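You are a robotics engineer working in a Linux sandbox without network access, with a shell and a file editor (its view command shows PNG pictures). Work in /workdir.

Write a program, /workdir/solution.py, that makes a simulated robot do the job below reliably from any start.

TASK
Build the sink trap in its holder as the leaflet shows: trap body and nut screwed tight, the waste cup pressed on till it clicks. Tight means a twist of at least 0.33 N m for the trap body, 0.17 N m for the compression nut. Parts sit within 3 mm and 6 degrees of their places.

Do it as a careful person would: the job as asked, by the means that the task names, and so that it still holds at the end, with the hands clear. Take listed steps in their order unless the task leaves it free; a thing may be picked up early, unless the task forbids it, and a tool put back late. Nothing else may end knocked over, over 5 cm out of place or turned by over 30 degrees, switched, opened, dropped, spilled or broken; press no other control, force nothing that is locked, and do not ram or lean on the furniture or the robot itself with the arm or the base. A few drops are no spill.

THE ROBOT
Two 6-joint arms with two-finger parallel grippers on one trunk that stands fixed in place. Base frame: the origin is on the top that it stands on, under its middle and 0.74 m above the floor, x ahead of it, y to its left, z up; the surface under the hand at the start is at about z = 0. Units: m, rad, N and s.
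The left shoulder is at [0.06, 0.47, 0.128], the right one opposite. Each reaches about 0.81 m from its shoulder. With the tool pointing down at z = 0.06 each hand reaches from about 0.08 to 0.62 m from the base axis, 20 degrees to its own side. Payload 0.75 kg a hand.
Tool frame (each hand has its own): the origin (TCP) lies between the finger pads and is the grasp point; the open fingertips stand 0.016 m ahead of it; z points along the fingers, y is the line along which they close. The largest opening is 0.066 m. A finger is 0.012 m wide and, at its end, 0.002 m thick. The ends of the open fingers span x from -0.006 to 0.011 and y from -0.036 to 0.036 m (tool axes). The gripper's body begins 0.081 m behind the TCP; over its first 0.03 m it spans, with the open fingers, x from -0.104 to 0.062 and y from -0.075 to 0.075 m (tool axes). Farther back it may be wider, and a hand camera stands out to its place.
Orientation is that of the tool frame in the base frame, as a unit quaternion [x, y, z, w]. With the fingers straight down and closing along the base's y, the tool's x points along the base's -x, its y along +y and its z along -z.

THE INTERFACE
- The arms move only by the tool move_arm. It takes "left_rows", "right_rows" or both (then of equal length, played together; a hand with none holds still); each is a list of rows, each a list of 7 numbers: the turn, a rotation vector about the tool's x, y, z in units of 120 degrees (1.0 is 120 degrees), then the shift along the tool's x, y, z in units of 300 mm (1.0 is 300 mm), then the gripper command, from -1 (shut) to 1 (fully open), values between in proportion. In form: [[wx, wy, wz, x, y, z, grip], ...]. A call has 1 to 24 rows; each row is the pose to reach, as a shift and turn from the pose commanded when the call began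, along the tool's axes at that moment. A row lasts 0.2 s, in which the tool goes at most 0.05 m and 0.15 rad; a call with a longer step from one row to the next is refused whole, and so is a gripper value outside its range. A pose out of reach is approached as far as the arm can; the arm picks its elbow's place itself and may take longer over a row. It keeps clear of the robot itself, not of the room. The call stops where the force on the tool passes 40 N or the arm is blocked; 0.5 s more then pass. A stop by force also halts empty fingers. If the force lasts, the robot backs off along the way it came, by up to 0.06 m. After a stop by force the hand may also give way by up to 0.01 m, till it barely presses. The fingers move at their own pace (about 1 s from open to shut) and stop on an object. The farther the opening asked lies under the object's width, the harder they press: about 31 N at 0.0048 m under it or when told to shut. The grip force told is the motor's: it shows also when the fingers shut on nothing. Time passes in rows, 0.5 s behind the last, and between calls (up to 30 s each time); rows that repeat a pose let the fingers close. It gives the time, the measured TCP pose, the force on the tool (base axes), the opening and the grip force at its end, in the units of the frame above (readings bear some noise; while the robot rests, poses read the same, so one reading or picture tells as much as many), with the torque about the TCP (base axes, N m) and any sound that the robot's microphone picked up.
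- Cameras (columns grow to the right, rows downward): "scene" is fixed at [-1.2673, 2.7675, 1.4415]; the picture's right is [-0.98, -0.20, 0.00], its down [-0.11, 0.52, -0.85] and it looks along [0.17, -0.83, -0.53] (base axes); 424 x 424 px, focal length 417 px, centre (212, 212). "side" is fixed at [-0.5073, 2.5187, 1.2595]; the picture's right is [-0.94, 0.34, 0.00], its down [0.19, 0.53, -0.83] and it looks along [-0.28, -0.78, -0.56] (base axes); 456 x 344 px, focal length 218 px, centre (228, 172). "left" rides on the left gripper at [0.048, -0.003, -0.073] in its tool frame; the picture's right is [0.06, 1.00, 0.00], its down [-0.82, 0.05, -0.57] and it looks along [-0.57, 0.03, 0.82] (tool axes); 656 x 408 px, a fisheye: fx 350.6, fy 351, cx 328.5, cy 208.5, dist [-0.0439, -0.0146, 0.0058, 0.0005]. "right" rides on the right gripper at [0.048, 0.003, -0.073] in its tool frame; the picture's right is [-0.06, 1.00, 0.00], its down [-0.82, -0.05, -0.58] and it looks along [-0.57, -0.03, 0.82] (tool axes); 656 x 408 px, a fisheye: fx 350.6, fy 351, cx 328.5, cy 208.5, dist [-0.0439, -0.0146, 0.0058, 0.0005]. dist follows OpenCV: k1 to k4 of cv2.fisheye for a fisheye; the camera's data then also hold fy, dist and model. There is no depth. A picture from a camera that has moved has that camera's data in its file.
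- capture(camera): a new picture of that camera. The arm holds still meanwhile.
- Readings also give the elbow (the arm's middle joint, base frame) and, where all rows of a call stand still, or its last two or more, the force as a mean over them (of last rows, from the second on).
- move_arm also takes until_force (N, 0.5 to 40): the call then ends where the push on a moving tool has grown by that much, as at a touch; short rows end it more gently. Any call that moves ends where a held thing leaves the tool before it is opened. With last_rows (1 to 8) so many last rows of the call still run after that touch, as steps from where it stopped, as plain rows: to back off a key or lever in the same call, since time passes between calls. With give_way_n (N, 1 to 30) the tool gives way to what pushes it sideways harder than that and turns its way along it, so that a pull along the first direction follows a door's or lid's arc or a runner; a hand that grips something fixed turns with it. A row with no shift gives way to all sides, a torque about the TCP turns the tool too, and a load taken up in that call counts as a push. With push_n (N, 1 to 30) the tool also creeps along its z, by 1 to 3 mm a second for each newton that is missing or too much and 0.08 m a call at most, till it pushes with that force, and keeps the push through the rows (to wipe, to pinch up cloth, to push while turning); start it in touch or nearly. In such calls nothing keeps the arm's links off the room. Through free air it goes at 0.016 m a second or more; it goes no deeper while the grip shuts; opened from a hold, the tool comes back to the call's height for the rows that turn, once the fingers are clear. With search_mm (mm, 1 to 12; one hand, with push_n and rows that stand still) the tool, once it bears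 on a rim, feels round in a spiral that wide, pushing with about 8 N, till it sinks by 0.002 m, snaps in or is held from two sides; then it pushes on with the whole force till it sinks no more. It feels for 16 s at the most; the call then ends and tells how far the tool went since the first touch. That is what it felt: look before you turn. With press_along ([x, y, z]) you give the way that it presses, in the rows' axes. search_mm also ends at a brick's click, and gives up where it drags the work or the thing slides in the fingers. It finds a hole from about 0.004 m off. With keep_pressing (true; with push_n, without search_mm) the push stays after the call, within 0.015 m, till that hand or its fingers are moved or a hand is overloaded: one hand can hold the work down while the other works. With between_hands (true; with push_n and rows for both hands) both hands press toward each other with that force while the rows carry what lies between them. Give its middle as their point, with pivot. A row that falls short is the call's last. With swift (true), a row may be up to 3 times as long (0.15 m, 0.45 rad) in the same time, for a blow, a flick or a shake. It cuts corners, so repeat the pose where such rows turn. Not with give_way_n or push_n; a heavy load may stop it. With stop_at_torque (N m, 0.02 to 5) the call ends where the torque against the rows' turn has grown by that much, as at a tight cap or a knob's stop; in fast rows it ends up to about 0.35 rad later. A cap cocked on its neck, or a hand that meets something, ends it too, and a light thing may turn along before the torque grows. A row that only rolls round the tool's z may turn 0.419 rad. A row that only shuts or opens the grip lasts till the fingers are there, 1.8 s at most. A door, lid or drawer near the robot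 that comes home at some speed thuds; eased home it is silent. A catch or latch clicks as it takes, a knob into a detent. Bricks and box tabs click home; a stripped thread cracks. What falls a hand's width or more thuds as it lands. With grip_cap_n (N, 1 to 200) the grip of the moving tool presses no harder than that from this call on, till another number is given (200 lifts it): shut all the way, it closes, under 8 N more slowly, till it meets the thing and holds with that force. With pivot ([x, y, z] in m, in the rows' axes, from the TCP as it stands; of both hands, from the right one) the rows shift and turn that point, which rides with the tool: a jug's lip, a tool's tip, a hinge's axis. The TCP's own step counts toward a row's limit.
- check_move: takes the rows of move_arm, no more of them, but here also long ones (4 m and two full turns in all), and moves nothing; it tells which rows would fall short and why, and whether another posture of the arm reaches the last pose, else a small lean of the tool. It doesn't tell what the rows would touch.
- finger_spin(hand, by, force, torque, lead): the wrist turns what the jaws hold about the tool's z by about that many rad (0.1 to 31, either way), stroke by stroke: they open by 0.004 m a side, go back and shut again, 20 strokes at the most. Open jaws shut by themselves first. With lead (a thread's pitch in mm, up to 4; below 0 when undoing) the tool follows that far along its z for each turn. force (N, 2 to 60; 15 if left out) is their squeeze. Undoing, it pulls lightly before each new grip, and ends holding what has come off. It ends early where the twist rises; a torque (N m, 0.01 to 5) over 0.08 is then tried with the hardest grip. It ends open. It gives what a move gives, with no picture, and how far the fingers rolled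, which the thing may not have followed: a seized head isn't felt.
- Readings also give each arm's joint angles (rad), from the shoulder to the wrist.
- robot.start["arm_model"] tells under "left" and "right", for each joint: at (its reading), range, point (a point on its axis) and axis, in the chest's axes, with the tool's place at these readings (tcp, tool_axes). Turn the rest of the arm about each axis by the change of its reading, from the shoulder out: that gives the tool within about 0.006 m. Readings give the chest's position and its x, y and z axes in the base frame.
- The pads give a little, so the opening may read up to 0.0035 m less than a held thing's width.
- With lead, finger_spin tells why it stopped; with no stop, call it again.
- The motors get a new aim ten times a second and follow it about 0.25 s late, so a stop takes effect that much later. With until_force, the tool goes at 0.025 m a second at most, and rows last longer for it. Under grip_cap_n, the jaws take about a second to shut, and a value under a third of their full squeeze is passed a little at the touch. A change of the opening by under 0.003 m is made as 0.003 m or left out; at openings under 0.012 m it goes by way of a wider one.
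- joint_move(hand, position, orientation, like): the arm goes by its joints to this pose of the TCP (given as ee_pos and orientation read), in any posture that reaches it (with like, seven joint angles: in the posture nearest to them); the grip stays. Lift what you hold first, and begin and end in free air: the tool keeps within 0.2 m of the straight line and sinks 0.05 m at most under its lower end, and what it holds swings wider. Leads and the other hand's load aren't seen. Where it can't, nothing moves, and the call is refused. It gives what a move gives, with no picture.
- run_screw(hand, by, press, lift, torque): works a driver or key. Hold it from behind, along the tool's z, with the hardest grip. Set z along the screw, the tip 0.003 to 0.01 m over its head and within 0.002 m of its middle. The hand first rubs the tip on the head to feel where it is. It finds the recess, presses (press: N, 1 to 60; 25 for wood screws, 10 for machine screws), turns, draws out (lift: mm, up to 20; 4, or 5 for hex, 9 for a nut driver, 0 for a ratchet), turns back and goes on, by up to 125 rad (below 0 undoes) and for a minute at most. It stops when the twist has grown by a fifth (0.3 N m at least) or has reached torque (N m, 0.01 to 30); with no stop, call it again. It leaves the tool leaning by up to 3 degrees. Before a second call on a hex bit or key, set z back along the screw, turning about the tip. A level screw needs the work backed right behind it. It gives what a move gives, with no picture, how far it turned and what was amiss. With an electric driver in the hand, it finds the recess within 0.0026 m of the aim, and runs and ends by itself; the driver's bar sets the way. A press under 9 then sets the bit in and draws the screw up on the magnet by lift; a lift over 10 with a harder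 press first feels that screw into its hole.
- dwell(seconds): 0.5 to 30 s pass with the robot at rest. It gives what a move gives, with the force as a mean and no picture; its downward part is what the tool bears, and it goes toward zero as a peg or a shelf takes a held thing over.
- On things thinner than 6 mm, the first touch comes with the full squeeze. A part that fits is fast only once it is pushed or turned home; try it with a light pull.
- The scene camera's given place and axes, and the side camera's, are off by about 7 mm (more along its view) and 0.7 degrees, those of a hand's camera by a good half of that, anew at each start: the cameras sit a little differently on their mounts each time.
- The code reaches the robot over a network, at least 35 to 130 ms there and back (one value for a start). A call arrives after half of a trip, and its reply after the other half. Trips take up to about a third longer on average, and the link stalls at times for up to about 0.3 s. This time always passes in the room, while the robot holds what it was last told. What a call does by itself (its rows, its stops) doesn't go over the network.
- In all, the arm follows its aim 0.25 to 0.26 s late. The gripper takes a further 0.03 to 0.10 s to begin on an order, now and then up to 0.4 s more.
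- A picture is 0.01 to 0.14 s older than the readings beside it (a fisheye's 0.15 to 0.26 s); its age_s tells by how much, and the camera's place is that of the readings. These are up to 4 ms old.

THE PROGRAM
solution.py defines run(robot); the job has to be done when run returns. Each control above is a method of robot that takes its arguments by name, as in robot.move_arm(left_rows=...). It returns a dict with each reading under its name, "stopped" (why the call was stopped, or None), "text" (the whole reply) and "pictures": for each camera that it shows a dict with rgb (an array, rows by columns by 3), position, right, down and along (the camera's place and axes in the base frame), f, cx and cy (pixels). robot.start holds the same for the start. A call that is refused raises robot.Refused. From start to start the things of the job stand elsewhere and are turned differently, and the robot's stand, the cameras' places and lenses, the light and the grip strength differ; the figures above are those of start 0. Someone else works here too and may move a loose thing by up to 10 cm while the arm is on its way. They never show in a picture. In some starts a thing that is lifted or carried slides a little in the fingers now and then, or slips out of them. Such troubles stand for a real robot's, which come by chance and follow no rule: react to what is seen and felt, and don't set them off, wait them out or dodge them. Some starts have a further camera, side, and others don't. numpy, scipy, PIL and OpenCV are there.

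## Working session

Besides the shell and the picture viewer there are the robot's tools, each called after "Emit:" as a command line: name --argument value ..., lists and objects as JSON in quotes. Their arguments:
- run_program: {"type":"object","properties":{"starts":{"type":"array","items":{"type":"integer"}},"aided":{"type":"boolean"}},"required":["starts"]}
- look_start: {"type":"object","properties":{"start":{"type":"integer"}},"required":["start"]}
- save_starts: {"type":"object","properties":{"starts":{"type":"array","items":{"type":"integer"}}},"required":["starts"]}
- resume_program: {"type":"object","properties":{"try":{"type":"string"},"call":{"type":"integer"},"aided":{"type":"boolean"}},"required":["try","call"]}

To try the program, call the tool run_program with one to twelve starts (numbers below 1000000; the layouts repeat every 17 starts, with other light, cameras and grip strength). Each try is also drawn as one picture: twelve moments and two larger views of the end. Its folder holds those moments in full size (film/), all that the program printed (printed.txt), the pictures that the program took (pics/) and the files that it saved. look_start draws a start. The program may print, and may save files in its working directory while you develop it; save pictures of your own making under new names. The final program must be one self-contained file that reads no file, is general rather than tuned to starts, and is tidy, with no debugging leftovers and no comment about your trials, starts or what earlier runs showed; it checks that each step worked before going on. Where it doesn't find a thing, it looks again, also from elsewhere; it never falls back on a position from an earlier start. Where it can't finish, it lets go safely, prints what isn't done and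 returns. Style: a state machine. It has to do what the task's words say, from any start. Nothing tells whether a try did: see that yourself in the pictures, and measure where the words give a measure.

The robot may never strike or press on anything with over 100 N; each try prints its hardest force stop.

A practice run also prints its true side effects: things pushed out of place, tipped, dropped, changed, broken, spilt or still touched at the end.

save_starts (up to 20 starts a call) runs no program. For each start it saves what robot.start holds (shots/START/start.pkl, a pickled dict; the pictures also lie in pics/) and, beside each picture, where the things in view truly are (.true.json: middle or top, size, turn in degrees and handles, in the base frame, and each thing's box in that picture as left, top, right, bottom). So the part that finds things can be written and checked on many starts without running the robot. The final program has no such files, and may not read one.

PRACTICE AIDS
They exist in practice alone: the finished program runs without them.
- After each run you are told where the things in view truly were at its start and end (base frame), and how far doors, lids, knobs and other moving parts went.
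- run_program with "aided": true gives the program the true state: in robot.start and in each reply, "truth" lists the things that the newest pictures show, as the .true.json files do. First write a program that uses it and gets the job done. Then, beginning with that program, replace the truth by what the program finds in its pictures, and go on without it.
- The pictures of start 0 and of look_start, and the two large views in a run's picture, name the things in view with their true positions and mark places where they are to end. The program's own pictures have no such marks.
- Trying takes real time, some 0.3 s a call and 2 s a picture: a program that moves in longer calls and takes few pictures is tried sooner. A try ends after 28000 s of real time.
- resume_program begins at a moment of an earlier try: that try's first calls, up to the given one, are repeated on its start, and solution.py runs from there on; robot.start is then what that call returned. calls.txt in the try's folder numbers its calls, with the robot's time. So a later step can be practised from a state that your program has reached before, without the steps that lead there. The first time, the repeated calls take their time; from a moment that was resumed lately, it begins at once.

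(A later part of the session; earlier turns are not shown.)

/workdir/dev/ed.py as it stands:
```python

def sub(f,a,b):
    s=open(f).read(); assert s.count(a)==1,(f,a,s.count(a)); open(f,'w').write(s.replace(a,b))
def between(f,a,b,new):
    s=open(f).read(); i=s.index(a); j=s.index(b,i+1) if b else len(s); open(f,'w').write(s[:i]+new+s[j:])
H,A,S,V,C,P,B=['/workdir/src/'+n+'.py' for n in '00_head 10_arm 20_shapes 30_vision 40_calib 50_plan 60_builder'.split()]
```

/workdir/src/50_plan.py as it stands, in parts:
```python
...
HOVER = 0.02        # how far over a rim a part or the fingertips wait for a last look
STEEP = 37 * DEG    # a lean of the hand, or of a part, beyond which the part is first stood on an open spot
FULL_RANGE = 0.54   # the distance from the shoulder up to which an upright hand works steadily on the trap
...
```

Emit:
resume_program --try "063_start153" --call 1076 --aided true

```text
start 153: the program ran to its end; ended at 1352 s after 48 calls; force stops 0; side effects: none; picture: runs/065_start153/film.png
truly, at the start (base frame, m): trap holder middle [0.346, 0.06, 0.02], turned 132.0 degrees; trap bowl middle [0.364, 0.399, 0.035], turned -82.0 degrees; sediment catcher middle [0.382, 0.281, 0.034], turned -82.0 degrees; bowl seal middle [0.298, 0.268, 0.015], turned -82.0 degrees; inlet pipe middle [0.385, -0.15, 0.041], turned -90.0 degrees; pipe seal middle [0.3, -0.15, 0.016], turned -90.0 degrees; thrust ring middle [0.22, -0.15, 0.015], turned -90.0 degrees; strainer basket middle [0.307, -0.26, 0.02], turned -90.0 degrees; trap body middle [0.249, 0.405, 0.038], turned 146.0 degrees; compression nut middle [0.23, -0.26, 0.018], turned -90.0 degrees; waste cup middle [0.385, -0.26, 0.024], turned -90.0 degrees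; black parts tray middle [0.305, -0.215, 0.008], turned -90.0 degrees; grey parts tray middle [0.299, 0.329, 0.008], turned -82.0 degrees; sink trap leaflet middle [0.598, 0.106, 0.133], turned -94.0 degrees
truly, at the end (base frame, m): trap holder middle [0.346, 0.06, 0.02], turned 132.0 degrees; trap bowl middle [0.346, 0.06, 0.056], turned -111.0 degrees; bowl seal middle [0.346, 0.06, 0.073], turned -136.0 degrees; inlet pipe middle [0.346, 0.06, 0.15], turned -140.0 degrees; pipe seal middle [0.346, 0.059, 0.148], turned -39.0 degrees; thrust ring middle [0.345, 0.061, 0.154], turned -24.0 degrees; trap body middle [0.347, 0.05, 0.11], turned -79.0 degrees; waste cup middle [0.369, -0.263, 0.024], turned -88.0 degrees; grey parts tray middle [0.299, 0.329, 0.008], turned -82.0 degrees; sink trap leaflet middle [0.598, 0.106, 0.133], turned -94.0 degrees; black parts tray middle [0.305, -0.215, 0.008], turned -90.0 degrees
truly, parts that move: mailer front wall turns from 90 (shut) to 0 (open) degrees: 0 at the start, 0 to 0 on the way, 0 at the end
END 7locate 1124
```

```bash
cd /workdir && cat src/30_vision.py
```

```text
# ------------------------------------------------------------------ vision

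TINTS = {
    "light": lambda r, g, b: np.minimum(r, b),
    "dark": lambda r, g, b: -(r + g + b) / 3,
    "red": lambda r, g, b: r - g,
    "green": lambda r, g, b: g - r,
    "blue": lambda r, g, b: b - r,
    "any": lambda r, g, b: np.dstack([r, g, b]),
}
TABLE_MIDDLE, TABLE_SPAN = np.array([0.3, 0.05, 0.0]), 0.55
SIGHT = 0.38    # the distance up to which a part's edges can be told apart
FAINT = 3.0     # grey levels per pixel at which an edge counts by half


def sample(image, pixels, border=cv2.BORDER_CONSTANT):
    shape = pixels.shape[:-1] + image.shape[2:]
    if not pixels.size:
        return np.zeros(shape)
    spots = pixels.reshape(len(pixels), -1, 2).astype(np.float32)
    return cv2.remap(image, spots, None, cv2.INTER_LINEAR, borderMode=border).reshape(shape)


class View:
    """A hand camera's picture with the readings that go with it."""

    def __init__(self, arm, picture, close_up=False):
        self.arm, self.picture, self.close_up = arm, picture, close_up
        self.reading = stated_camera(picture) * arm.stated_mount.inverse()
        self.joints, self.gap = arm.joints, arm.gap
        self.update()

    def camera_for(self, errors):
        return self.arm.true_pose(self.reading, self.joints, errors) * self.arm.mount_for(errors)

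    def update(self):
        """Takes over the arm's latest calibration."""
        self.camera = self.camera_for(self.arm.errors)
        free = np.zeros(self.picture["rgb"].shape[:2], np.uint8)
        cv2.circle(free, (int(self.picture["cx"]), int(self.picture["cy"])), 340, 1, -1)
        for border in Fingers(self.gap).borders():
            cv2.fillPoly(free, [np.round(self.pixels(self.arm.mount.inward(border))).astype(np.int32)], 0)
        self.free = cv2.erode(free, np.ones((9, 9), np.uint8), borderValue=0)

    def but(self, **changes):
        view = copy(self)
        vars(view).update(changes)
        return view

    def from_hand(self):
        """The same view with the tool's frame in place of the base frame."""
        return self.but(camera=self.arm.mount)

    def pixels(self, rays):
        lens = self.picture
        off_axis = np.hypot(rays[..., 0], rays[..., 1]) + 1e-12
        angle = np.arctan2(off_axis, rays[..., 2])
        bent = angle * np.polyval(np.r_[lens["dist"][::-1], 1], np.minimum(angle, 1.4) ** 2)
        return (rays[..., :2] * (bent / off_axis)[..., None] * [lens["f"], lens["fy"]]
                + [lens["cx"] - 0.5, lens["cy"] - 0.5])

    def project(self, points):
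        return self.pixels(self.camera.inward(points))

    def shows(self, points):
        return sample(self.free, self.project(points)) > 0

    def tinted(self, tint, window=...):
        return TINTS[tint](*cv2.split(self.picture["rgb"][window].astype(np.float32)))

    def slope(self, tint, pixels, normals, blur):
        """The tint's rise along the normals, in a blurred cut of the picture round the pixels."""
        size, spots, rim = self.free.shape[::-1], pixels.reshape(-1, 2), 3 * blur + 3
        low = np.clip(spots.min(axis=0, initial=max(size)) - rim, 0, np.subtract(size, 1)).astype(int)
        high = np.clip(spots.max(axis=0, initial=0) + rim, low + 1, size).astype(int)
        cut = cv2.GaussianBlur(self.tinted(tint, np.s_[low[1]:high[1], low[0]:high[0]]), (0, 0), blur)
        ahead, behind = (sample(cut, pixels - low + way * normals, cv2.BORDER_REPLICATE) for way in (1, -1))
        return (ahead - behind) * (max(blur, 1) / 2)

    def fall(self, tint, pixels, normals, blur=0.8):
        """How steeply the tint falls along the normals.  In a close-up any edge may be a light part's."""
        fall = -self.slope(tint, pixels, normals, blur)
        if tint == "light" and self.close_up:
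            return 0.2 * fall + 0.8 * norm(self.slope("any", pixels, normals, blur)) / np.sqrt(3)
        return fall

    def outline(self, shape, pose, screens=()):
        """The shape's edge points that neither fingers nor screens hide, and their normals in the picture."""
        points, along, out = shape.outline(pose.inward(self.camera.p))
        points, along, out = pose.outward(points), along @ pose.R.T, out @ pose.R.T
        seen = self.shows(points)
        for screen, place in screens:
            seen &= ~screen.hides(place.inward(points), place.inward(self.camera.p))
        points, along, out = points[seen], along[seen], out[seen]
        pixels = self.project(points)
        normals = unit(self.project(points + 1e-5 * along) - pixels) @ [[0, 1], [-1, 0]]
        outward = np.sum((self.project(points + 1e-5 * out) - pixels) * normals, axis=1)
        return points, normals * np.sign(outward)[:, None]

    def match(self, tint, points, normals, reach):
        """For each point the offset (pixels) to the likeliest edge within reach, and a weight."""
        offsets = np.arange(-reach - 1, reach + 1.1, 0.5)
        spots = self.project(points)[:, None] + normals[:, None] * offsets[:, None]
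        fall = self.fall(tint, spots, normals[:, None])
        before, here, after = fall[:, :-4], fall[:, 2:-2], fall[:, 4:]
        peaks = np.where((here >= fall[:, 1:-3]) & (here >= fall[:, 3:-1]), np.maximum(here, 0), 0)
        best = np.arange(len(points)), np.argmax(peaks * np.exp(-1.5 * (offsets[2:-2] / reach) ** 2), axis=1)
        fine = (after - before)[best] / np.maximum(4 * here - 2 * before - 2 * after, 1e-6)[best]
        return offsets[2:-2][best[1]] + np.clip(fine, -0.5, 0.5), peaks[best] ** 2 / (peaks[best] ** 2 + FAINT ** 2)


@dataclass
class Fit:
    pose: Pose
    support: float      # the share of the outline in sight that lies on an edge
    count: int          # points of the outline in sight


def best_of(fits):
    return max(filter(None, fits), key=lambda found: found.support, default=None)


def doubt(across, up, tilt, yaw):
    """A spread for `fit`, from mm and degrees."""
    return np.r_[np.array([across, across, up]) * MM, np.array([tilt, tilt, yaw]) * DEG]


def fit(views, shape, pose, spread, reaches=(6, 4, 3, 2, 2), screens=()):
    """Draws the shape's outline onto the edges in the views; spread is the doubt in the first pose."""
    start, support = pose, np.zeros(0)
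    for reach in reaches:
        matrix = np.diag(1 / np.square(spread))
        pull = matrix @ start.twist_from(pose)
        support = np.zeros(0)
        for view in views:
            points, normals = view.outline(shape, pose, screens)
            offsets, weights = view.match(shape.tint, points, normals, reach)
            moved = view.project(points[:, None] + 1e-5 * np.eye(3)) - view.project(points)[:, None]
            slopes = np.sum(moved * normals[:, None], axis=2) / 1e-5
            slopes = np.c_[slopes, np.cross(points - pose.p, slopes)]
            weights = weights / (1 + (2.5 * offsets / reach) ** 2)
            matrix += (slopes.T * weights) @ slopes
            pull += (slopes.T * weights) @ offsets
            support = np.r_[support, weights]
        pose = pose.nudged(np.linalg.solve(matrix, pull))
    return Fit(pose, support.sum() / max(len(support), 1), len(support))


def contrast(views, shape, pose, blur, screens=()):
    """How well the shape's outline agrees with the views, from -1 to 1."""
    falls = np.zeros(1)
    for view in views:
        points, normals = view.outline(shape, pose, screens)
        falls = np.r_[falls, view.fall(shape.tint, view.project(points), normals, blur)]
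    return np.mean(falls / (abs(falls) + 2 * FAINT))


def best_turn(views, shape, pose, screens=()):
    """The pose turned about its axis to where the outline agrees best with the views."""
    poses = [pose * Pose(R=about_z(angle)) for angle in np.arange(0, shape.period, 6 * DEG)] or [pose]
    return max(poses, key=lambda turned: contrast(views, shape, turned, 1.5, screens))


def best_shift(views, shape, pose, shifts, blur, screens=()):
    """The pose shifted to where the outline agrees best with the views, and that agreement (-1 to 1)."""
    scores, count = np.zeros(len(shifts)), 1
    for view in views:
        points, normals = (rows[::max(int(blur) - 1, 1)] for rows in view.outline(shape, pose, screens))
        for batch in np.array_split(np.arange(len(shifts)), len(shifts) // 500 + 1):
            falls = view.fall(shape.tint, view.project(points + shifts[batch, None]), normals, blur)
            scores[batch] += np.sum(falls / (abs(falls) + 2 * FAINT), axis=1)
        count += len(points)
    return pose.shifted(shifts[np.argmax(scores)]), scores.max() / count


def lattice(*spans, step):
    """Shifts that fill a box of the given half widths."""
    axes = [np.arange(-round(span / step), round(span / step) + 1) * step for span in spans]
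    return np.stack(np.meshgrid(*axes), axis=-1).reshape(-1, len(spans))


def search(views, shape, centre, span, level, cell=1.25 * MM):
    """Maps how well the shape's marks agree with the views for each place of its foot round the centre."""
    coarse = int(span / cell / 4) + 1
    ticks = (np.arange(8 * coarse) - 4 * coarse + 0.5) * cell
    places = np.dstack(np.meshgrid(*map(np.float32, (centre[0] + ticks, centre[1] + ticks, [level]))))
    scores = np.zeros(places.shape[:2], np.float32)
    for height in {z for _, z in shape.marks}:
        plane = cv2.resize(places, (coarse, coarse), interpolation=cv2.INTER_AREA) + height * MM * UP
        field, total = np.zeros((2,) + scores.shape, np.float32), 0.3
        for view in views:
            nearness = np.minimum(0.3 / norm(plane - view.camera.p), 1) ** 4
            layers = cv2.resize(np.dstack([view.project(plane), nearness]).astype(np.float32), scores.shape)
            image = cv2.GaussianBlur(sample(view.tinted(shape.tint), layers[..., :2]), (0, 0), 0.6)
            weight = sample(view.free, layers[..., :2]) * layers[..., 2]
            slope = np.array(np.gradient(image)[::-1])
            field += slope * (weight / (np.hypot(*slope) + 2 * FAINT))
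            total = total + weight
        size = int(shape.radius / cell) + 3
        spokes = np.array(np.mgrid[-size:size + 1, -size:size + 1][::-1]) * cell
        distance = np.hypot(*spokes) + 1e-9
        kernel = 0
        for radius in (r * MM for r, z in shape.marks if z == height):
            band = np.exp(-((distance - abs(radius)) / cell) ** 2)
            kernel = kernel - np.sign(radius) * spokes / distance * band / band.sum()
        scores += sum(cv2.filter2D(layer / total, -1, weights, borderType=cv2.BORDER_CONSTANT)
                      for layer, weights in zip(field, kernel))
    return places.reshape(-1, 3), scores.ravel() / len(shape.marks)


def neighbours(shape, place, places):
    return [(other, spot) for other, spot in places.items() if other is not shape and apart(spot.p, place.p) < 0.13]


def vacant(spots, shape, places):
    """Which spots no other shape takes up."""
    return np.all([apart(spots, place.p) > 0.03 for other, place in places.items() if other is not shape], axis=0)


def find(views, shape, centre, span, places, levels=None):
    """The best fit of the upright shape within span of the centre, or None."""
    fits = []
    for level in levels or shape.levels:
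        spots, scores = search(views, shape, centre, span + shape.radius, level * MM)
        scores *= vacant(spots, shape, places)
        for _ in range(2):
            pose = Pose(spots[np.argmax(scores)])
            if scores.max() > 0.15:
                near = [view for view in views if norm(view.camera.p - pose.p) < SIGHT]
                screens = neighbours(shape, pose, places)
                pose = best_turn(near, shape, pose, screens)
                fits.append(fit(near, shape, pose, doubt(3, 3, 0.01, 5 if shape.period else 0.01), screens=screens))
            scores *= apart(spots, pose.p) > 0.02
    return best_of(found for found in fits if found.support > 0.3 and found.count > 40)


def seek(views, shape, pose, across, up, screens=()):
    """The best fit of the shape within so many mm of the pose."""
    shifts = lattice(across * MM, across * MM, up * MM, step=MM)
    pose, _ = best_shift(views, shape, pose, shifts, 1.5, screens)
    return fit(views, shape, pose, doubt(2, min(up, 2) + 0.01, 0.01, 3 if shape.period else 0.01), screens=screens)


def pin_down(views, shape, pose, across, up, screens):
    """Like seek, for a shape that may be turned any way about its axis."""
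    rough = seek(views, shape, pose, across, up, screens).pose
    return seek(views, shape, best_turn(views, shape, rough, screens), 2, 2, screens)


def stand_there(views, places, screens):
    """Whether the shapes, taken together, are seen at their places."""
    fits = [seek(views, shape, place, 4, 0, neighbours(shape, place, places) + screens)
            for shape, place in places.items() if shape in RIMS]
    return np.average([found.support for found in fits], weights=[found.count + 0.01 for found in fits]) > 0.3


def leading(guesses, count):
    return [pose for pose, _ in sorted(guesses, key=lambda guess: -guess[1])[:count]]


def slants(tilts):
    """Axes that lean all ways by each of the tilts (degrees)."""
    return [about_z(yaw * DEG) @ about_y(tilt * DEG) for tilt, yaw in product(tilts, range(0, 360, 20))]


def fit_askew(views, shape, starts, screens=()):
    return best_of(fit(views, shape, pose, doubt(3, 3, 10, 10), (8, 5, 3, 2, 2), screens) for pose in starts)


def find_hanging(views, shape, middle, screens):
    """The best fit of a ring that hangs askew with its middle near that point."""
    shifts = lattice(10 * MM, 10 * MM, 6 * MM, step=2 * MM)
    guesses = [best_shift(views, shape, Pose(middle - axes @ shape.middle, axes), shifts, 2.5, screens)
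               for axes in slants((15, 30, 45, 60))]
    return fit_askew(views, shape, leading(guesses, 4), screens)


def find_fallen(views, shape, centre, span, places):
    """The best fit within span of the centre of a part that lies on its side or is propped up, or None."""
    views = [view.but(close_up=True) for view in views if norm(view.camera.p - centre) < SIGHT]
    shifts = lattice(span, span, 0, step=5 * MM)
    shifts = shifts[vacant(centre + shifts, shape, places) | (norm(shifts) == 0)]
    guesses = [best_shift(views, shape, shape.resting(np.r_[centre[:2], 4 * MM], axes), shifts, 4)
               for axes in slants((10, 30) if shape in RINGS else (12, 65, 85, 100))]
    shifts = lattice(6 * MM, 6 * MM, 6 * MM, step=2 * MM)
    found = fit_askew(views, shape, [best_shift(views, shape, pose, shifts, 2.5)[0] for pose in leading(guesses, 6)])
    found = fit_askew(views, shape, [best_turn(views, shape, found.pose)])
    return found if found.support > 0.38 and found.count > 140 else None


def find_closely(views, shape, places):
    """The best fit of a part near its place: upright, unless it clearly is not."""
    place = places[shape]
    middle, screens = place.outward(shape.middle), neighbours(shape, place, places)
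    upright = pin_down(views, shape, Pose(middle - shape.middle, about_z(place.yaw)), 5, 5, screens)
    askew = best_of([fit_askew(views, shape, [seek(views, shape, place, 5, 5, screens).pose], screens),
                     find_fallen(views, shape, middle, 0.015, places)])
    if askew.pose.tilt < 5 * DEG or askew.support < upright.support + 0.08:
        return upright
    if shape is PIPE:
        ends = askew.pose, askew.pose * Pose(2 * PIPE.middle, about_y(np.pi))
        askew.pose = min(ends, key=lambda pose: sum(band_brightness(view, pose) for view in views))
    return askew


def band_brightness(view, pose):
    """How light the pipe is where it has its dark band, which tells its ends apart."""
    flank = PIPE.radius * unit(pose.inward(view.camera.p) * [1, 1, 0])
    return sample(view.tinted("light"), view.project(pose.outward(flank + PIPE_BAND))).min()


def find_in_hand(view, shape, expected, screens):
    """The best fit in the tool's frame of a part that may have slid or swung between the pads."""
    view, pad = view.from_hand(), Pose([0, 0, 0.012])
    shifts = lattice(9 * MM, 0, 9 * MM, step=0.7 * MM) + 5 * MM * UP
    guesses = [best_shift([view], shape, pad * Pose(R=about_y(angle)) * pad.inverse() * expected, shifts, 2, screens)
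               for angle in np.linspace(-1, 1, 13) * (48 if shape in RINGS else 24) * DEG]
    starts = [expected] + leading(guesses, 3)
    fits = [fit([view], shape, pose, doubt(3, 3, 5, 5), (8, 5, 3, 2, 2), screens) for pose in starts]
    return max(fits, key=lambda found: found.support * min(found.count / 45, 1) + 0.08 * (found is fits[0]))
```

```bash
cd /workdir && cat src/40_calib.py; cat mk.py; ./mk.py final; awk 'length>120{print FILENAME": "FNR": "length}' solution.py; wc solution.py
```

```text
# ------------------------------------------------------------- calibration

def calibrate_mount(arm, views):
    """Finds the camera's place on the hand from the fingers, which stay sharp in the mean of all views."""
    mean = sum(view.picture["rgb"] / len(views) for view in views)
    view = views[0].from_hand().but(picture=dict(views[0].picture, rgb=mean), free=np.ones_like(views[0].free))
    fingers = Fingers(view.gap)
    pose, _ = best_shift([view], fingers, Pose(), lattice(*[12 * MM] * 3, step=MM), blur=3)
    found = fit([view], fingers, pose, doubt(5, 5, 0.5, 0.5), reaches=(8, 6, 4, 3, 2, 2))
    arm.seen_mount = found.pose.inverse() * arm.mount
    arm.errors[12:] = 0
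    for other in views:
        other.update()


def rough_sightings(views):
    """Each view's best match for each shape, where several views roughly agree on its place."""
    sightings, places = [], {}
    for shape in (HOLDER, PIPE_SEAL, THRUST_RING, CATCHER, BOWL_SEAL, STRAINER, CUP, BOWL):
        hits = []
        for view in views:
            ahead = view.camera.p + 0.2 * view.camera.R[:, 2]
            spots, scores = search([view], shape, ahead, 0.22, shape.levels[0] * MM, cell=1.7 * MM)
            scores *= vacant(spots, shape, places)
            hits.append((view, spots[np.argmax(scores)], scores.max()))
        _, spots, scores = map(np.array, zip(*hits))
        near = norm(spots[:, None] - spots) < 0.05
        agreed = near[np.argmax(near @ scores ** 4)]
        agreed &= scores > 0.6 * scores[agreed].max()
        places[shape] = Pose(spots[agreed].mean(axis=0))
        sightings += [(view, shape, view.project(spot + shape.crown))
                      for (view, spot, _), kept in zip(hits, agreed) if kept]
    return sightings, places


def fine_sightings(views, places, reaches):
    sightings = []
    for view in views:
        for shape, place in places.items():
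            crown = place.outward(shape.crown)
            if norm(crown - view.camera.p) < 0.42 and view.shows(crown[None])[0]:
                found = fit([view], shape, place, doubt(5, 1, 0.01, 0.01), reaches, neighbours(shape, place, places))
                if found.support > 0.45 and found.count > 50:
                    sightings.append((view, shape, view.project(found.pose.outward(shape.crown))))
    return sightings


def adjust(arms, sightings, places, scatter):
    """Solves for the arms' errors and the shapes' places; returns the sightings' misses in pixels."""
    shapes = list(places)
    by_view = {}
    for view, shape, pixel in sightings:
        by_view.setdefault(view, []).append(np.r_[shapes.index(shape), pixel])
    by_view = {view: np.array(rows) for view, rows in by_view.items()}
    crowns = np.array([shape.crown for shape in shapes])
    levels = np.array([np.mean(shape.levels) for shape in shapes]) * MM
    slack = np.array([np.std(shape.levels) + 0.3 for shape in shapes]) * MM

    def unpack(values):
        errors, feet = np.split(values, [len(arms) * len(Arm.SPREAD)])
        return dict(zip(arms, errors.reshape(len(arms), -1) * Arm.SPREAD)), feet.reshape(-1, 3) * 0.01

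    def misses(values):
        errors, feet = unpack(values)
        return np.vstack([view.pixels(view.camera_for(errors[view.arm]).inward((feet + crowns)[rows[:, 0].astype(int)]))
                          - rows[:, 1:] for view, rows in by_view.items()])

    def residuals(values):
        miss = misses(values) / scatter
        size = norm(miss)[:, None] / 2 + 1e-9
        return np.r_[(miss * np.sqrt(np.log1p(size ** 2)) / size).ravel(),
                     values[:-3 * len(shapes)], (unpack(values)[1][:, 2] - levels) / slack, (values - first) / 100]

    first = np.concatenate([arm.errors / Arm.SPREAD for arm in arms] + [places[shape].p / 0.01 for shape in shapes])
    best = least_squares(residuals, first, ftol=1e-3, max_nfev=12).x
    errors, feet = unpack(best)
    for arm in arms:
        arm.errors = errors[arm]
    for shape, foot in zip(shapes, feet):
        places[shape] = Pose(foot, places[shape].R)
    return norm(misses(best))


def calibrate(arms, views):
    """Calibrates the arms on the views; returns the places of the shapes that they show."""
    for arm in arms:
        calibrate_mount(arm, [view for view in views if view.arm is arm])
    sightings, places = rough_sightings(views)
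    for scatter, reaches in ((3, (8, 5, 3, 2)), (1, (3, 2, 2)), (0.4, None)):
        misses = adjust(arms, sightings, places, scatter)
        for view in views:
            view.update()
        if scatter == 1:
            for shape in SHAPES:
                centre, span = (places[shape].p, 0.06) if shape in places else (TABLE_MIDDLE, TABLE_SPAN)
                found = find(views, shape, centre, span, places)
                tr(shape.name, found and '%.2f'%found.support, end='; ')
                if found:
                    places[shape] = found.pose
        if reaches:
            sightings = fine_sightings(views, places, reaches)
    tr(len(misses), np.percentile(misses, [50, 80, 100]))
    if np.sum(misses < 1) < 25:
        raise Setback("the pictures of the table do not agree")
    return places
#!/usr/bin/env python3
# usage: mk.py [from=RUN:tag] [stop=tag] [exp=file] [loud=1] | final
import sys,glob,re
o=dict(a.split('=') if '=' in a else (a,1) for a in sys.argv[1:])
src=''.join(open(f).read() for f in sorted(glob.glob('/workdir/src/*.py')))
if 'final' not in o:
    res=None
    if 'from' in o:
        r,t=o['from'].split(':')
        if t.isdigit():
            import pickle
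            d=glob.glob(f'/workdir/runs/{r}*/')[0]; f=open(d+'views.pkl','rb')
            while (v:=pickle.load(f))['n']!=int(t): pass
            pickle.dump(dict(v,state=o.get('state')),open(f'/workdir/dev/ck_{r}_{t}.pkl','wb'))
        c=[f'/workdir/dev/ck_{r}_{t}.pkl'] if t.isdigit() else sorted(glob.glob(f'/workdir/runs/{r}*/ck/*_{t}.pkl')+glob.glob(f'/workdir/runs/{r}*/ck/{t}.pkl'),key=lambda p:int(p.split('/')[-1].split('_')[0])); res=c[0]; print('resume',res)
    B=src[src.index('class Builder'):]
    states=sorted(set(n for n in re.findall(r'"(\w+)"',B) if f'    def {n}(self):' in B))
    src+=f"\nRESUME={res!r}; STOP={o.get('stop')!r}; STATES={states}; QUIET={'loud' not in o}\n"+open('/workdir/dev/hooks.py').read()
    if 'exp' in o: src+=open(o['exp']).read()
else:
    src=''.join(l for l in src.splitlines(True) if not l.strip().startswith('tr('))
compile(src,'s','exec'); open('/workdir/solution.py','w').write(src)
 1729 10080 83382 solution.py
```

```bash
cd /workdir/dev && cat > e2.py <<'EOF'
from ed import *
sub(P, "# a lean of the hand, or of a part, beyond which the part is first stood on an open spot", "# the lean beyond which a part has fallen over, or the hand comes from the side")
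EOF
python3 e2.py && cd .. && ./mk.py && cat dev/hooks.py | head -80
```

```text
# ======== dev hooks
import pickle,os,sys,traceback
np.set_printoptions(precision=2,suppress=True,linewidth=200)
_BY={s.name:s for s in SHAPES}
def _enc(x):
    if isinstance(x,Pose): return ('#P',x.p,x.R)
    if isinstance(x,Shape): return ('#S',x.name)
    if isinstance(x,Arm): return ('#A',x.name)
    if isinstance(x,Counter): return x
    if isinstance(x,dict): return ('#D',[(_enc(k),_enc(v)) for k,v in x.items()])
    if isinstance(x,(list,tuple)): return ('#L',[_enc(v) for v in x])
    if isinstance(x,View): return None
    return x
def _dec(x,A):
    if not isinstance(x,tuple): return x
    return {'#P':lambda:Pose(x[1],x[2]),'#S':lambda:_BY[x[1]],'#A':lambda:A[x[1]],'#D':lambda:{_dec(k,A):_dec(v,A) for k,v in x[1]},'#L':lambda:[_dec(v,A) for v in x[1]]}[x[0]]()
_TR=open('trace.txt','w'); _print=print
def tr(*a,**k): _print(*a,file=_TR,flush=True,**k)
def print(*a,**k):
    tr(*a,**k)
    if not QUIET: _print(*a,**k)
class _Proxy:
    def __init__(s,r,n,start): s.r=r; s.n=n; s.start=start; s.truth=None; s.clock=0
    def __getattr__(s,k):
        f=getattr(s.r,k)
        if k=='Refused': return f
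        def g(**kw):
            s.n+=1; rep=f(**kw); s.clock=rep.get('clock',s.clock)
            if k=='capture': s.truth=rep.get('truth')
            else:
                extra=[l for l in rep['text'].split('\n') if not l.startswith(('left_','right_','left joints','right joints','clock','chest','hardest','stops so','head pan','every row is in'))]
                if extra: tr('   #%d %s:'%(s.n,k),' | '.join(extra)[:600])
            rep.pop('truth',None)
            return rep
        return g
def run(robot):
    ck=pickle.load(open(RESUME,'rb')) if RESUME else None
    start=ck['start'] if ck else {k:v for k,v in robot.start.items() if k!='pictures'}
    if not ck: start['pictures']={h:{k:v for k,v in robot.start['pictures'][h].items() if k!='rgb'} for h in('left','right')}
    rb=_Proxy(robot,ck['n'] if ck else 0,start); B=Builder(rb); A={a.name:a for a in B.arms}; tag=['']
    os.makedirs('ck',exist_ok=True); VF=open('views.pkl','wb')
    def dump(): return dict(n=rb.n,start=start,B={k:_enc(v) for k,v in B.__dict__.items() if k!='robot' and not callable(v)},A={h:{k:_enc(v) for k,v in a.__dict__.items() if k!='robot'} for h,a in A.items()})
    if ck:
        for k,v in ck['B'].items(): setattr(B,k,_dec(v,A))
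        for h in A:
            for k,v in ck['A'][h].items(): setattr(A[h],k,_dec(v,A))
    if ck and not B.spots:
        import glob
        c0=pickle.load(open(sorted(glob.glob(os.path.dirname(RESUME)+'/*_0locate.pkl'))[0],'rb'))
        B.spots=level_spots(_dec(c0['B']['places'],A))
    if ck and B.home is None and B.places: B.home=B.places[HOLDER].p
    look,step=Arm.look,Arm.step
    def look2(a,*r,**k):
        v=look(a,*r,**k); pickle.dump(dict(dump(),tag=tag[0],arm=a.name,pic=v.picture,truth=rb.truth,close=v.close_up),VF); VF.flush()
        if rb.truth and B.done<len(STEPS) and B.places:
            tr('   view',rb.n,[(t['name'][-6:],t['centre'][:2],t['foot_top_z'],t['tilt'],t.get('yaw')) for t in rb.truth if t['name'] in(B.step.shape.name,B.step.onto.name)])
        else: tr('   view',rb.n)
        return v
    def step2(a,goal,frame,*r,**k):
        e=step(a,goal,frame,*r,**k); tr('      s',rb.n,(e/MM).round(1),((a.pose*frame).twist_from(goal)[3:]/DEG).round(1),a.read('wrist_force')); return e
    Arm.look,Arm.step=look2,step2
    play=Arm.play; MF=open('moves.pkl','wb')
    def play2(a,c,**k):
        r=play(a,c,**k); pickle.dump(dict(n=rb.n,t=rb.clock,tag=tag[0],arm=a.name,rows=len(c),qc=a.backward(a.command),q=a.backward(a.reading),qj=a.joints,p=a.pose.p,F=a.read('wrist_force'),T=a.read('wrist_torque'),gap=a.gap,drag=a.drag),MF); MF.flush(); return r
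    Arm.play=play2
    class Stop(BaseException): pass
    def wrapst(name):
        f=getattr(B,name)
        def g():
            tag[0]=f'{B.done}{name}'; tr(f'== {tag[0]} call {rb.n} t {rb.clock}')
            pickle.dump(dict(dump(),state=name),open(f'ck/{rb.n}_{tag[0]}.pkl','wb'))
            if tag[0]==STOP or name==STOP: raise Stop()
            return f()
        g.__name__=name; setattr(B,name,g)
    for name in STATES: wrapst(name)
    try:
        if 'experiment' in globals(): experiment(B,rb)
        elif ck: B.run(ck['state'])
        else: B.run()
```

Emit:
run_program --starts '[212,213,214,215,216,217,218,219]' --aided true

```text
start 212: the program ran to its end; ended at 1302 s after 1136 calls; force stops 0; side effects: none; picture: runs/066_start212/film.png
truly, at the start (base frame, m): trap holder middle [0.354, -0.003, 0.02], turned -171.0 degrees; trap bowl middle [0.411, 0.312, 0.035], turned -93.0 degrees; sediment catcher middle [0.405, 0.192, 0.034], turned -93.0 degrees; bowl seal middle [0.32, 0.196, 0.015], turned -93.0 degrees; inlet pipe middle [0.377, -0.213, 0.041], turned -96.0 degrees; pipe seal middle [0.292, -0.203, 0.016], turned -96.0 degrees; thrust ring middle [0.213, -0.194, 0.015], turned -96.0 degrees; strainer basket middle [0.287, -0.313, 0.02], turned -96.0 degrees; trap body middle [0.279, 0.442, 0.034], turned 172.0 degrees; compression nut middle [0.21, -0.305, 0.018], turned -96.0 degrees; waste cup middle [0.364, -0.322, 0.024], turned -96.0 degrees; black parts tray middle [0.29, -0.268, 0.008], turned -96.0 degrees; grey parts tray middle [0.333, 0.256, 0.008], turned -93.0 degrees; sink trap leaflet middle [0.592, 0.021, 0.133], turned -89.0 degrees; yellow t-shirt middle [0.398, -0.576, 0.036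], its own corners (two of the hem, then the upper outer ends) [[0.362, -0.52, 0.006], [0.377, -0.559, 0.006], [0.348, -0.654, 0.009], [0.491, -0.538, 0.005]], the middle of its top edge [0.443, -0.655, 0.013], 25% lying open; washing basket middle [0.41, -0.568, 0.038], turned 180.0 degrees
truly, at the end (base frame, m): trap holder middle [0.328, -0.018, 0.02], turned -171.0 degrees; trap bowl middle [0.328, -0.018, 0.056], turned -54.0 degrees; bowl seal middle [0.327, -0.017, 0.073], turned -142.0 degrees; inlet pipe middle [0.328, -0.018, 0.15], turned -118.0 degrees; pipe seal middle [0.328, -0.018, 0.148], turned -25.0 degrees; thrust ring middle [0.328, -0.018, 0.154], turned -53.0 degrees; strainer basket middle [0.327, -0.018, 0.208], turned -12.0 degrees; trap body middle [0.33, -0.027, 0.11], turned -75.0 degrees; compression nut middle [0.328, -0.018, 0.147], turned 166.0 degrees; waste cup middle [0.328, -0.018, 0.191], turned -4.0 degrees; black parts tray middle [0.289, -0.269, 0.008], turned -96.0 degrees; grey parts tray middle [0.333, 0.256, 0.008], turned -93.0 degrees; yellow t-shirt middle [0.398, -0.576, 0.036], its own corners (two of the hem, then the upper outer ends) [[0.362, -0.52, 0.006], [0.377, -0.559, 0.006], [0.348, -0.654, 0.009], [0.491, -0.538, 0.005]], the middle of its top edge [0.443, -0.655, 0.013], 25% lying open; washing basket middle [0.41, -0.568, 0.038], turned 180.0 degrees
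END 10finish 1136

start 213: the program ran to its end; ended at 1314 s after 1047 calls; force stops 0; side effects: none; picture: runs/066_start213/film.png
truly, at the start (base frame, m): trap holder middle [0.32, 0.064, 0.02], turned 77.0 degrees; trap bowl middle [0.394, 0.376, 0.035], turned -93.0 degrees; sediment catcher middle [0.388, 0.256, 0.034], turned -93.0 degrees; bowl seal middle [0.303, 0.26, 0.015], turned -93.0 degrees; inlet pipe middle [0.401, -0.134, 0.041], turned -83.0 degrees; pipe seal middle [0.317, -0.144, 0.016], turned -83.0 degrees; thrust ring middle [0.237, -0.153, 0.015], turned -83.0 degrees; strainer basket middle [0.337, -0.252, 0.02], turned -83.0 degrees; trap body middle [0.258, 0.489, 0.034], turned -115.0 degrees; compression nut middle [0.114, -0.243, 0.014], turned -162.0 degrees; waste cup middle [0.414, -0.243, 0.024], turned -83.0 degrees; grey parts tray middle [0.316, 0.319, 0.008], turned -93.0 degrees; black parts tray middle [0.33, -0.208, 0.008], turned -83.0 degrees; sink trap leaflet middle [0.605, 0.055, 0.133], turned -87.0 degrees
truly, at the end (base frame, m): trap holder middle [0.32, 0.064, 0.02], turned 77.0 degrees; trap bowl middle [0.32, 0.064, 0.056], turned 135.0 degrees; bowl seal middle [0.319, 0.064, 0.073], turned -134.0 degrees; inlet pipe middle [0.32, 0.064, 0.15], turned -67.0 degrees; strainer basket middle [0.32, 0.064, 0.208], turned -27.0 degrees; trap body middle [0.33, 0.062, 0.11], turned -12.0 degrees; compression nut middle [0.32, 0.064, 0.147], turned 68.0 degrees; waste cup middle [0.32, 0.064, 0.191], turned -37.0 degrees; grey parts tray middle [0.316, 0.32, 0.008], turned -93.0 degrees; yellow t-shirt middle [0.398, -0.526, 0.036], its own corners (two of the hem, then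 the upper outer ends) [[0.362, -0.47, 0.006], [0.377, -0.509, 0.006], [0.348, -0.604, 0.009], [0.491, -0.488, 0.005]], the middle of its top edge [0.443, -0.605, 0.013], 25% lying open; black parts tray middle [0.33, -0.208, 0.008], turned -83.0 degrees; washing basket middle [0.41, -0.518, 0.038], turned 180.0 degrees
END 10finish 1047

start 214: the program ran to its end; ended at 1398 s after 1185 calls; force stops 0; side effects: none; picture: runs/066_start214/film.png
truly, at the start (base frame, m): trap holder middle [0.267, 0.024, 0.02], turned -26.0 degrees; trap bowl middle [0.339, 0.333, 0.035], turned -90.0 degrees; sediment catcher middle [0.339, 0.213, 0.034], turned -90.0 degrees; bowl seal middle [0.254, 0.213, 0.015], turned -90.0 degrees; inlet pipe middle [0.324, -0.198, 0.041], turned -91.0 degrees; pipe seal middle [0.239, -0.198, 0.016], turned -91.0 degrees; thrust ring middle [0.159, -0.197, 0.015], turned -91.0 degrees; strainer basket middle [0.244, -0.308, 0.02], turned -91.0 degrees; trap body middle [0.176, 0.357, 0.038], turned 111.0 degrees; compression nut middle [0.167, -0.307, 0.018], turned -91.0 degrees; waste cup middle [0.322, -0.308, 0.024], turned -91.0 degrees; yellow t-shirt middle [0.348, -0.576, 0.036], its own corners (two of the hem, then the upper outer ends) [[0.312, -0.52, 0.006], [0.327, -0.559, 0.006], [0.298, -0.654, 0.009], [0.441, -0.538, 0.005]], the middle of its top edge [0.393, -0.655, 0.013], 25% lying open; washing basket middle [0.36, -0.568, 0.038], turned 180.0 degrees; sink trap leaflet middle [0.512, -0.032, 0.133], turned -89.0 degrees; grey parts tray middle [0.264, 0.273, 0.008], turned -90.0 degrees; black parts tray middle [0.243, -0.263, 0.008], turned -91.0 degrees
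truly, at the end (base frame, m): trap holder middle [0.213, 0.0, 0.02], turned -24.0 degrees; trap bowl middle [0.213, 0.0, 0.056], turned 94.0 degrees; sediment catcher middle [0.214, 0.0, 0.071], turned -82.0 degrees; bowl seal middle [0.214, 0.0, 0.073], turned -147.0 degrees; inlet pipe middle [0.214, 0.0, 0.15], turned -95.0 degrees; strainer basket middle [0.214, -0.001, 0.208], turned 1.0 degrees; trap body middle [0.211, -0.009, 0.11], turned -107.0 degrees; compression nut middle [0.213, 0.0, 0.147], turned -167.0 degrees; waste cup middle [0.214, 0.0, 0.191], turned -95.0 degrees; grey parts tray middle [0.264, 0.273, 0.008], turned -90.0 degrees; black parts tray middle [0.242, -0.263, 0.008], turned -90.0 degrees; yellow t-shirt middle [0.348, -0.576, 0.036], its own corners (two of the hem, then the upper outer ends) [[0.312, -0.52, 0.006], [0.327, -0.559, 0.006], [0.298, -0.654, 0.009], [0.441, -0.538, 0.005]], the middle of its top edge [0.393, -0.655, 0.013], 25% lying open; washing basket middle [0.36, -0.568, 0.038], turned 180.0 degrees; sink trap leaflet middle [0.512, -0.032, 0.133], turned -89.0 degrees
END 10finish 1185

start 215: the program ran to its end; ended at 1181 s after 1039 calls; force stops 0; side effects: none; picture: runs/066_start215/film.png
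truly, at the start (base frame, m): trap holder middle [0.194, -0.049, 0.02], turned -80.0 degrees; trap bowl middle [0.339, 0.263, 0.035], turned -92.0 degrees; sediment catcher middle [0.335, 0.143, 0.034], turned -92.0 degrees; bowl seal middle [0.25, 0.146, 0.015], turned -92.0 degrees; inlet pipe middle [0.334, -0.234, 0.041], turned -89.0 degrees; pipe seal middle [0.249, -0.235, 0.016], turned -89.0 degrees; thrust ring middle [0.169, -0.237, 0.015], turned -89.0 degrees; strainer basket middle [0.258, -0.345, 0.02], turned -89.0 degrees; trap body middle [0.184, 0.265, 0.038], turned 23.0 degrees; compression nut middle [0.173, -0.378, 0.018], turned -41.0 degrees; waste cup middle [0.336, -0.344, 0.024], turned -89.0 degrees; sink trap leaflet middle [0.55, -0.108, 0.133], turned -95.0 degrees; grey parts tray middle [0.262, 0.206, 0.008], turned -92.0 degrees; black parts tray middle [0.255, -0.3, 0.008], turned -89.0 degrees
truly, at the end (base frame, m): trap holder middle [0.194, -0.049, 0.02], turned -80.0 degrees; trap bowl middle [0.194, -0.049, 0.056], turned -82.0 degrees; bowl seal middle [0.194, -0.049, 0.074], turned -155.0 degrees; inlet pipe middle [0.195, -0.049, 0.151], turned -99.0 degrees; pipe seal middle [0.195, -0.049, 0.148], turned -19.0 degrees; thrust ring middle [0.195, -0.049, 0.155], turned -23.0 degrees; strainer basket middle [0.195, -0.049, 0.208], turned -78.0 degrees; trap body middle [0.185, -0.051, 0.11], turned -171.0 degrees; compression nut middle [0.194, -0.049, 0.147], turned 157.0 degrees; waste cup middle [0.195, -0.049, 0.191], turned -97.0 degrees; black parts tray middle [0.255, -0.301, 0.008], turned -89.0 degrees; grey parts tray middle [0.262, 0.206, 0.008], turned -92.0 degrees; yellow t-shirt middle [0.348,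 -0.625, 0.036], its own corners (two of the hem, then the upper outer ends) [[0.313, -0.57, 0.006], [0.327, -0.609, 0.006], [0.299, -0.704, 0.009], [0.441, -0.588, 0.005]], the middle of its top edge [0.394, -0.705, 0.013], 25% lying open; washing basket middle [0.36, -0.618, 0.038], turned -180.0 degrees; sink trap leaflet middle [0.55, -0.108, 0.133], turned -95.0 degrees
END 10finish 1039

start 216: the program ran to its end; ended at 1252 s after 1085 calls; force stops 0; side effects: none; picture: runs/066_start216/film.png
truly, at the start (base frame, m): trap holder middle [0.279, -0.021, 0.02], turned -173.0 degrees; trap bowl middle [0.38, 0.295, 0.035], turned -90.0 degrees; sediment catcher middle [0.38, 0.175, 0.034], turned -90.0 degrees; bowl seal middle [0.295, 0.175, 0.015], turned -90.0 degrees; inlet pipe middle [0.406, -0.234, 0.041], turned -84.0 degrees; pipe seal middle [0.322, -0.243, 0.016], turned -84.0 degrees; thrust ring middle [0.242, -0.252, 0.015], turned -84.0 degrees; strainer basket middle [0.341, -0.351, 0.02], turned -84.0 degrees; trap body middle [0.286, 0.39, 0.034], turned 1.0 degrees; compression nut middle [0.173, -0.366, 0.014], turned -166.0 degrees; waste cup middle [0.418, -0.343, 0.024], turned -84.0 degrees; black parts tray middle [0.334, -0.307, 0.008], turned -84.0 degrees; grey parts tray middle [0.305, 0.235, 0.008], turned -90.0 degrees; sink trap leaflet middle [0.605, -0.019, 0.133], turned -89.0 degrees
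truly, at the end (base frame, m): trap holder middle [0.279, -0.021, 0.02], turned -173.0 degrees; trap bowl middle [0.279, -0.022, 0.056], turned -115.0 degrees; bowl seal middle [0.28, -0.023, 0.073], turned -147.0 degrees; inlet pipe middle [0.28, -0.021, 0.15], turned -101.0 degrees; pipe seal middle [0.28, -0.022, 0.148], turned -25.0 degrees; trap body middle [0.274, -0.013, 0.11], turned 124.0 degrees; compression nut middle [0.279, -0.021, 0.147], turned 8.0 degrees; waste cup middle [0.28, -0.021, 0.191], turned -100.0 degrees; black parts tray middle [0.334, -0.307, 0.008], turned -84.0 degrees; grey parts tray middle [0.305, 0.235, 0.008], turned -90.0 degrees; yellow t-shirt middle [0.398, -0.626, 0.036], its own corners (two of the hem, then the upper outer ends) [[0.362, -0.57, 0.006], [0.377, -0.609, 0.006], [0.348, -0.704, 0.009], [0.491, -0.588, 0.005]], the middle of its top edge [0.443, -0.705, 0.013], 25% lying open; washing basket middle [0.41, -0.618, 0.038], turned 180.0 degrees
END 10finish 1085

start 217: the program ran to its end; ended at 1242 s after 1070 calls; force stops 0; side effects: none; picture: runs/066_start217/film.png
truly, at the start (base frame, m): trap holder middle [0.311, 0.077, 0.02], turned -48.0 degrees; trap bowl middle [0.43, 0.401, 0.035], turned -90.0 degrees; sediment catcher middle [0.429, 0.281, 0.034], turned -90.0 degrees; bowl seal middle [0.344, 0.281, 0.015], turned -90.0 degrees; inlet pipe middle [0.431, -0.159, 0.041], turned -97.0 degrees; pipe seal middle [0.347, -0.149, 0.016], turned -97.0 degrees; thrust ring middle [0.267, -0.14, 0.015], turned -97.0 degrees; strainer basket middle [0.34, -0.259, 0.02], turned -97.0 degrees; trap body middle [0.284, 0.373, 0.038], turned 57.0 degrees; compression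 nut middle [0.243, -0.244, 0.018], turned 121.0 degrees; waste cup middle [0.418, -0.269, 0.024], turned -97.0 degrees; black parts tray middle [0.344, -0.214, 0.008], turned -97.0 degrees; grey parts tray middle [0.355, 0.341, 0.008], turned -90.0 degrees; sink trap leaflet middle [0.629, 0.11, 0.133], turned -88.0 degrees
truly, at the end (base frame, m): trap holder middle [0.311, 0.077, 0.02], turned -48.0 degrees; trap bowl middle [0.311, 0.077, 0.056], turned -51.0 degrees; bowl seal middle [0.311, 0.077, 0.073], turned -135.0 degrees; inlet pipe middle [0.311, 0.077, 0.15], turned -72.0 degrees; strainer basket middle [0.31, 0.077, 0.208], turned -24.0 degrees; trap body middle [0.301, 0.075, 0.11], turned -167.0 degrees; compression nut middle [0.311, 0.077, 0.147], turned -3.0 degrees; waste cup middle [0.311, 0.077, 0.191], turned -15.0 degrees; grey parts tray middle [0.355, 0.341, 0.008], turned -90.0 degrees; black parts tray middle [0.344, -0.214, 0.008], turned -97.0 degrees; yellow t-shirt middle [0.448, -0.526, 0.036], its own corners (two of the hem, then the upper outer ends) [[0.412, -0.47, 0.006], [0.427, -0.509, 0.006], [0.398, -0.604, 0.009], [0.541, -0.488, 0.005]], the middle of its top edge [0.493, -0.605, 0.013], 25% lying open; washing basket middle [0.46, -0.518, 0.038], turned 180.0 degrees; sink trap leaflet middle [0.629, 0.11, 0.133], turned -88.0 degrees
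END 10finish 1070

start 218: the program ran to its end; ended at 1297 s after 1119 calls; force stops 0; side effects: none; picture: runs/066_start218/film.png
truly, at the start (base frame, m): trap holder middle [0.339, 0.05, 0.02], turned -115.0 degrees; trap bowl middle [0.4, 0.378, 0.035], turned -93.0 degrees; sediment catcher middle [0.395, 0.258, 0.034], turned -93.0 degrees; bowl seal middle [0.31, 0.262, 0.015], turned -93.0 degrees; inlet pipe middle [0.385, -0.15, 0.041], turned -90.0 degrees; pipe seal middle [0.3, -0.15, 0.016], turned -90.0 degrees; thrust ring middle [0.22, -0.15, 0.015], turned -90.0 degrees; strainer basket middle [0.307, -0.26, 0.02], turned -90.0 degrees; trap body middle [0.24, 0.489, 0.034], turned -40.0 degrees; compression nut middle [0.147, -0.249, 0.014], turned 20.0 degrees; waste cup middle [0.385, -0.26, 0.024], turned -90.0 degrees; grey parts tray middle [0.323, 0.321, 0.008], turned -93.0 degrees; black parts tray middle [0.305, -0.215, 0.008], turned -90.0 degrees; sink trap leaflet middle [0.604, 0.075, 0.133], turned -86.0 degrees
truly, at the end (base frame, m): trap holder middle [0.339, 0.05, 0.02], turned -115.0 degrees; trap bowl middle [0.339, 0.05, 0.056], turned -58.0 degrees; bowl seal middle [0.339, 0.05, 0.073], turned -138.0 degrees; inlet pipe middle [0.339, 0.05, 0.15], turned -69.0 degrees; strainer basket middle [0.339, 0.049, 0.208], turned -23.0 degrees; trap body middle [0.343, 0.059, 0.11], turned 63.0 degrees; compression nut middle [0.339, 0.05, 0.147], turned -110.0 degrees; waste cup middle [0.339, 0.05, 0.191], turned -31.0 degrees; grey parts tray middle [0.322, 0.322, 0.008], turned -93.0 degrees; yellow t-shirt middle [0.398, -0.525, 0.036], its own corners (two of the hem, then the upper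 outer ends) [[0.363, -0.469, 0.006], [0.377, -0.509, 0.006], [0.348, -0.604, 0.009], [0.491, -0.488, 0.005]], the middle of its top edge [0.444, -0.605, 0.013], 25% lying open; black parts tray middle [0.305, -0.215, 0.008], turned -90.0 degrees; washing basket middle [0.41, -0.518, 0.038], turned -180.0 degrees; sink trap leaflet middle [0.604, 0.075, 0.133], turned -86.0 degrees
truly, parts that move: mailer front wall turns from 90 (shut) to 0 (open) degrees: 0 at the start, 0 to 0 on the way, 0 at the end; mailer back wall turns from 90 (shut) to 0 (open) degrees: -0 at the start, -0 to -0 on the way, -0 at the end
END 10finish 1119

start 219: the program ran to its end; ended at 1394 s after 1128 calls; force stops 0; side effects: none; picture: runs/066_start219/film.png
truly, at the start (base frame, m): trap holder middle [0.384, 0.018, 0.02], turned 17.0 degrees; trap bowl middle [0.418, 0.346, 0.035], turned -87.0 degrees; sediment catcher middle [0.424, 0.226, 0.034], turned -87.0 degrees; bowl seal middle [0.339, 0.222, 0.015], turned -87.0 degrees; inlet pipe middle [0.435, -0.2, 0.041], turned -90.0 degrees; pipe seal middle [0.35, -0.2, 0.016], turned -90.0 degrees; thrust ring middle [0.27, -0.2, 0.015], turned -90.0 degrees; strainer basket middle [0.357, -0.31, 0.02], turned -90.0 degrees; trap body middle [0.329, 0.348, 0.038], turned -125.0 degrees; compression nut middle [0.181, -0.355, 0.014], turned 67.0 degrees; waste cup middle [0.435, -0.31, 0.024], turned -90.0 degrees; grey parts tray middle [0.346, 0.282, 0.008], turned -87.0 degrees; black parts tray middle [0.355, -0.265, 0.008], turned -90.0 degrees; sink trap leaflet middle [0.65, -0.034, 0.133], turned -95.0 degrees
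truly, at the end (base frame, m): trap holder middle [0.356, 0.034, 0.02], turned 17.0 degrees; trap bowl middle [0.356, 0.034, 0.056], turned -165.0 degrees; bowl seal middle [0.356, 0.035, 0.073], turned -137.0 degrees; inlet pipe middle [0.356, 0.034, 0.15], turned -68.0 degrees; strainer basket middle [0.356, 0.033, 0.208], turned 1.0 degrees; trap body middle [0.366, 0.035, 0.11], turned 9.0 degrees; compression nut middle [0.356, 0.034, 0.147], turned -99.0 degrees; waste cup middle [0.356, 0.034, 0.191], turned -9.0 degrees; grey parts tray middle [0.346, 0.282, 0.008], turned -87.0 degrees; black parts tray middle [0.355, -0.265, 0.008], turned -90.0 degrees; yellow t-shirt middle [0.448, -0.576, 0.036], its own corners (two of the hem, then the upper outer ends) [[0.412, -0.52, 0.006], [0.427, -0.559, 0.006], [0.398, -0.654, 0.009], [0.541, -0.538, 0.005]], the middle of its top edge [0.493, -0.655, 0.013], 25% lying open; washing basket middle [0.46, -0.568, 0.038], turned 180.0 degrees
END 10finish 1128
```

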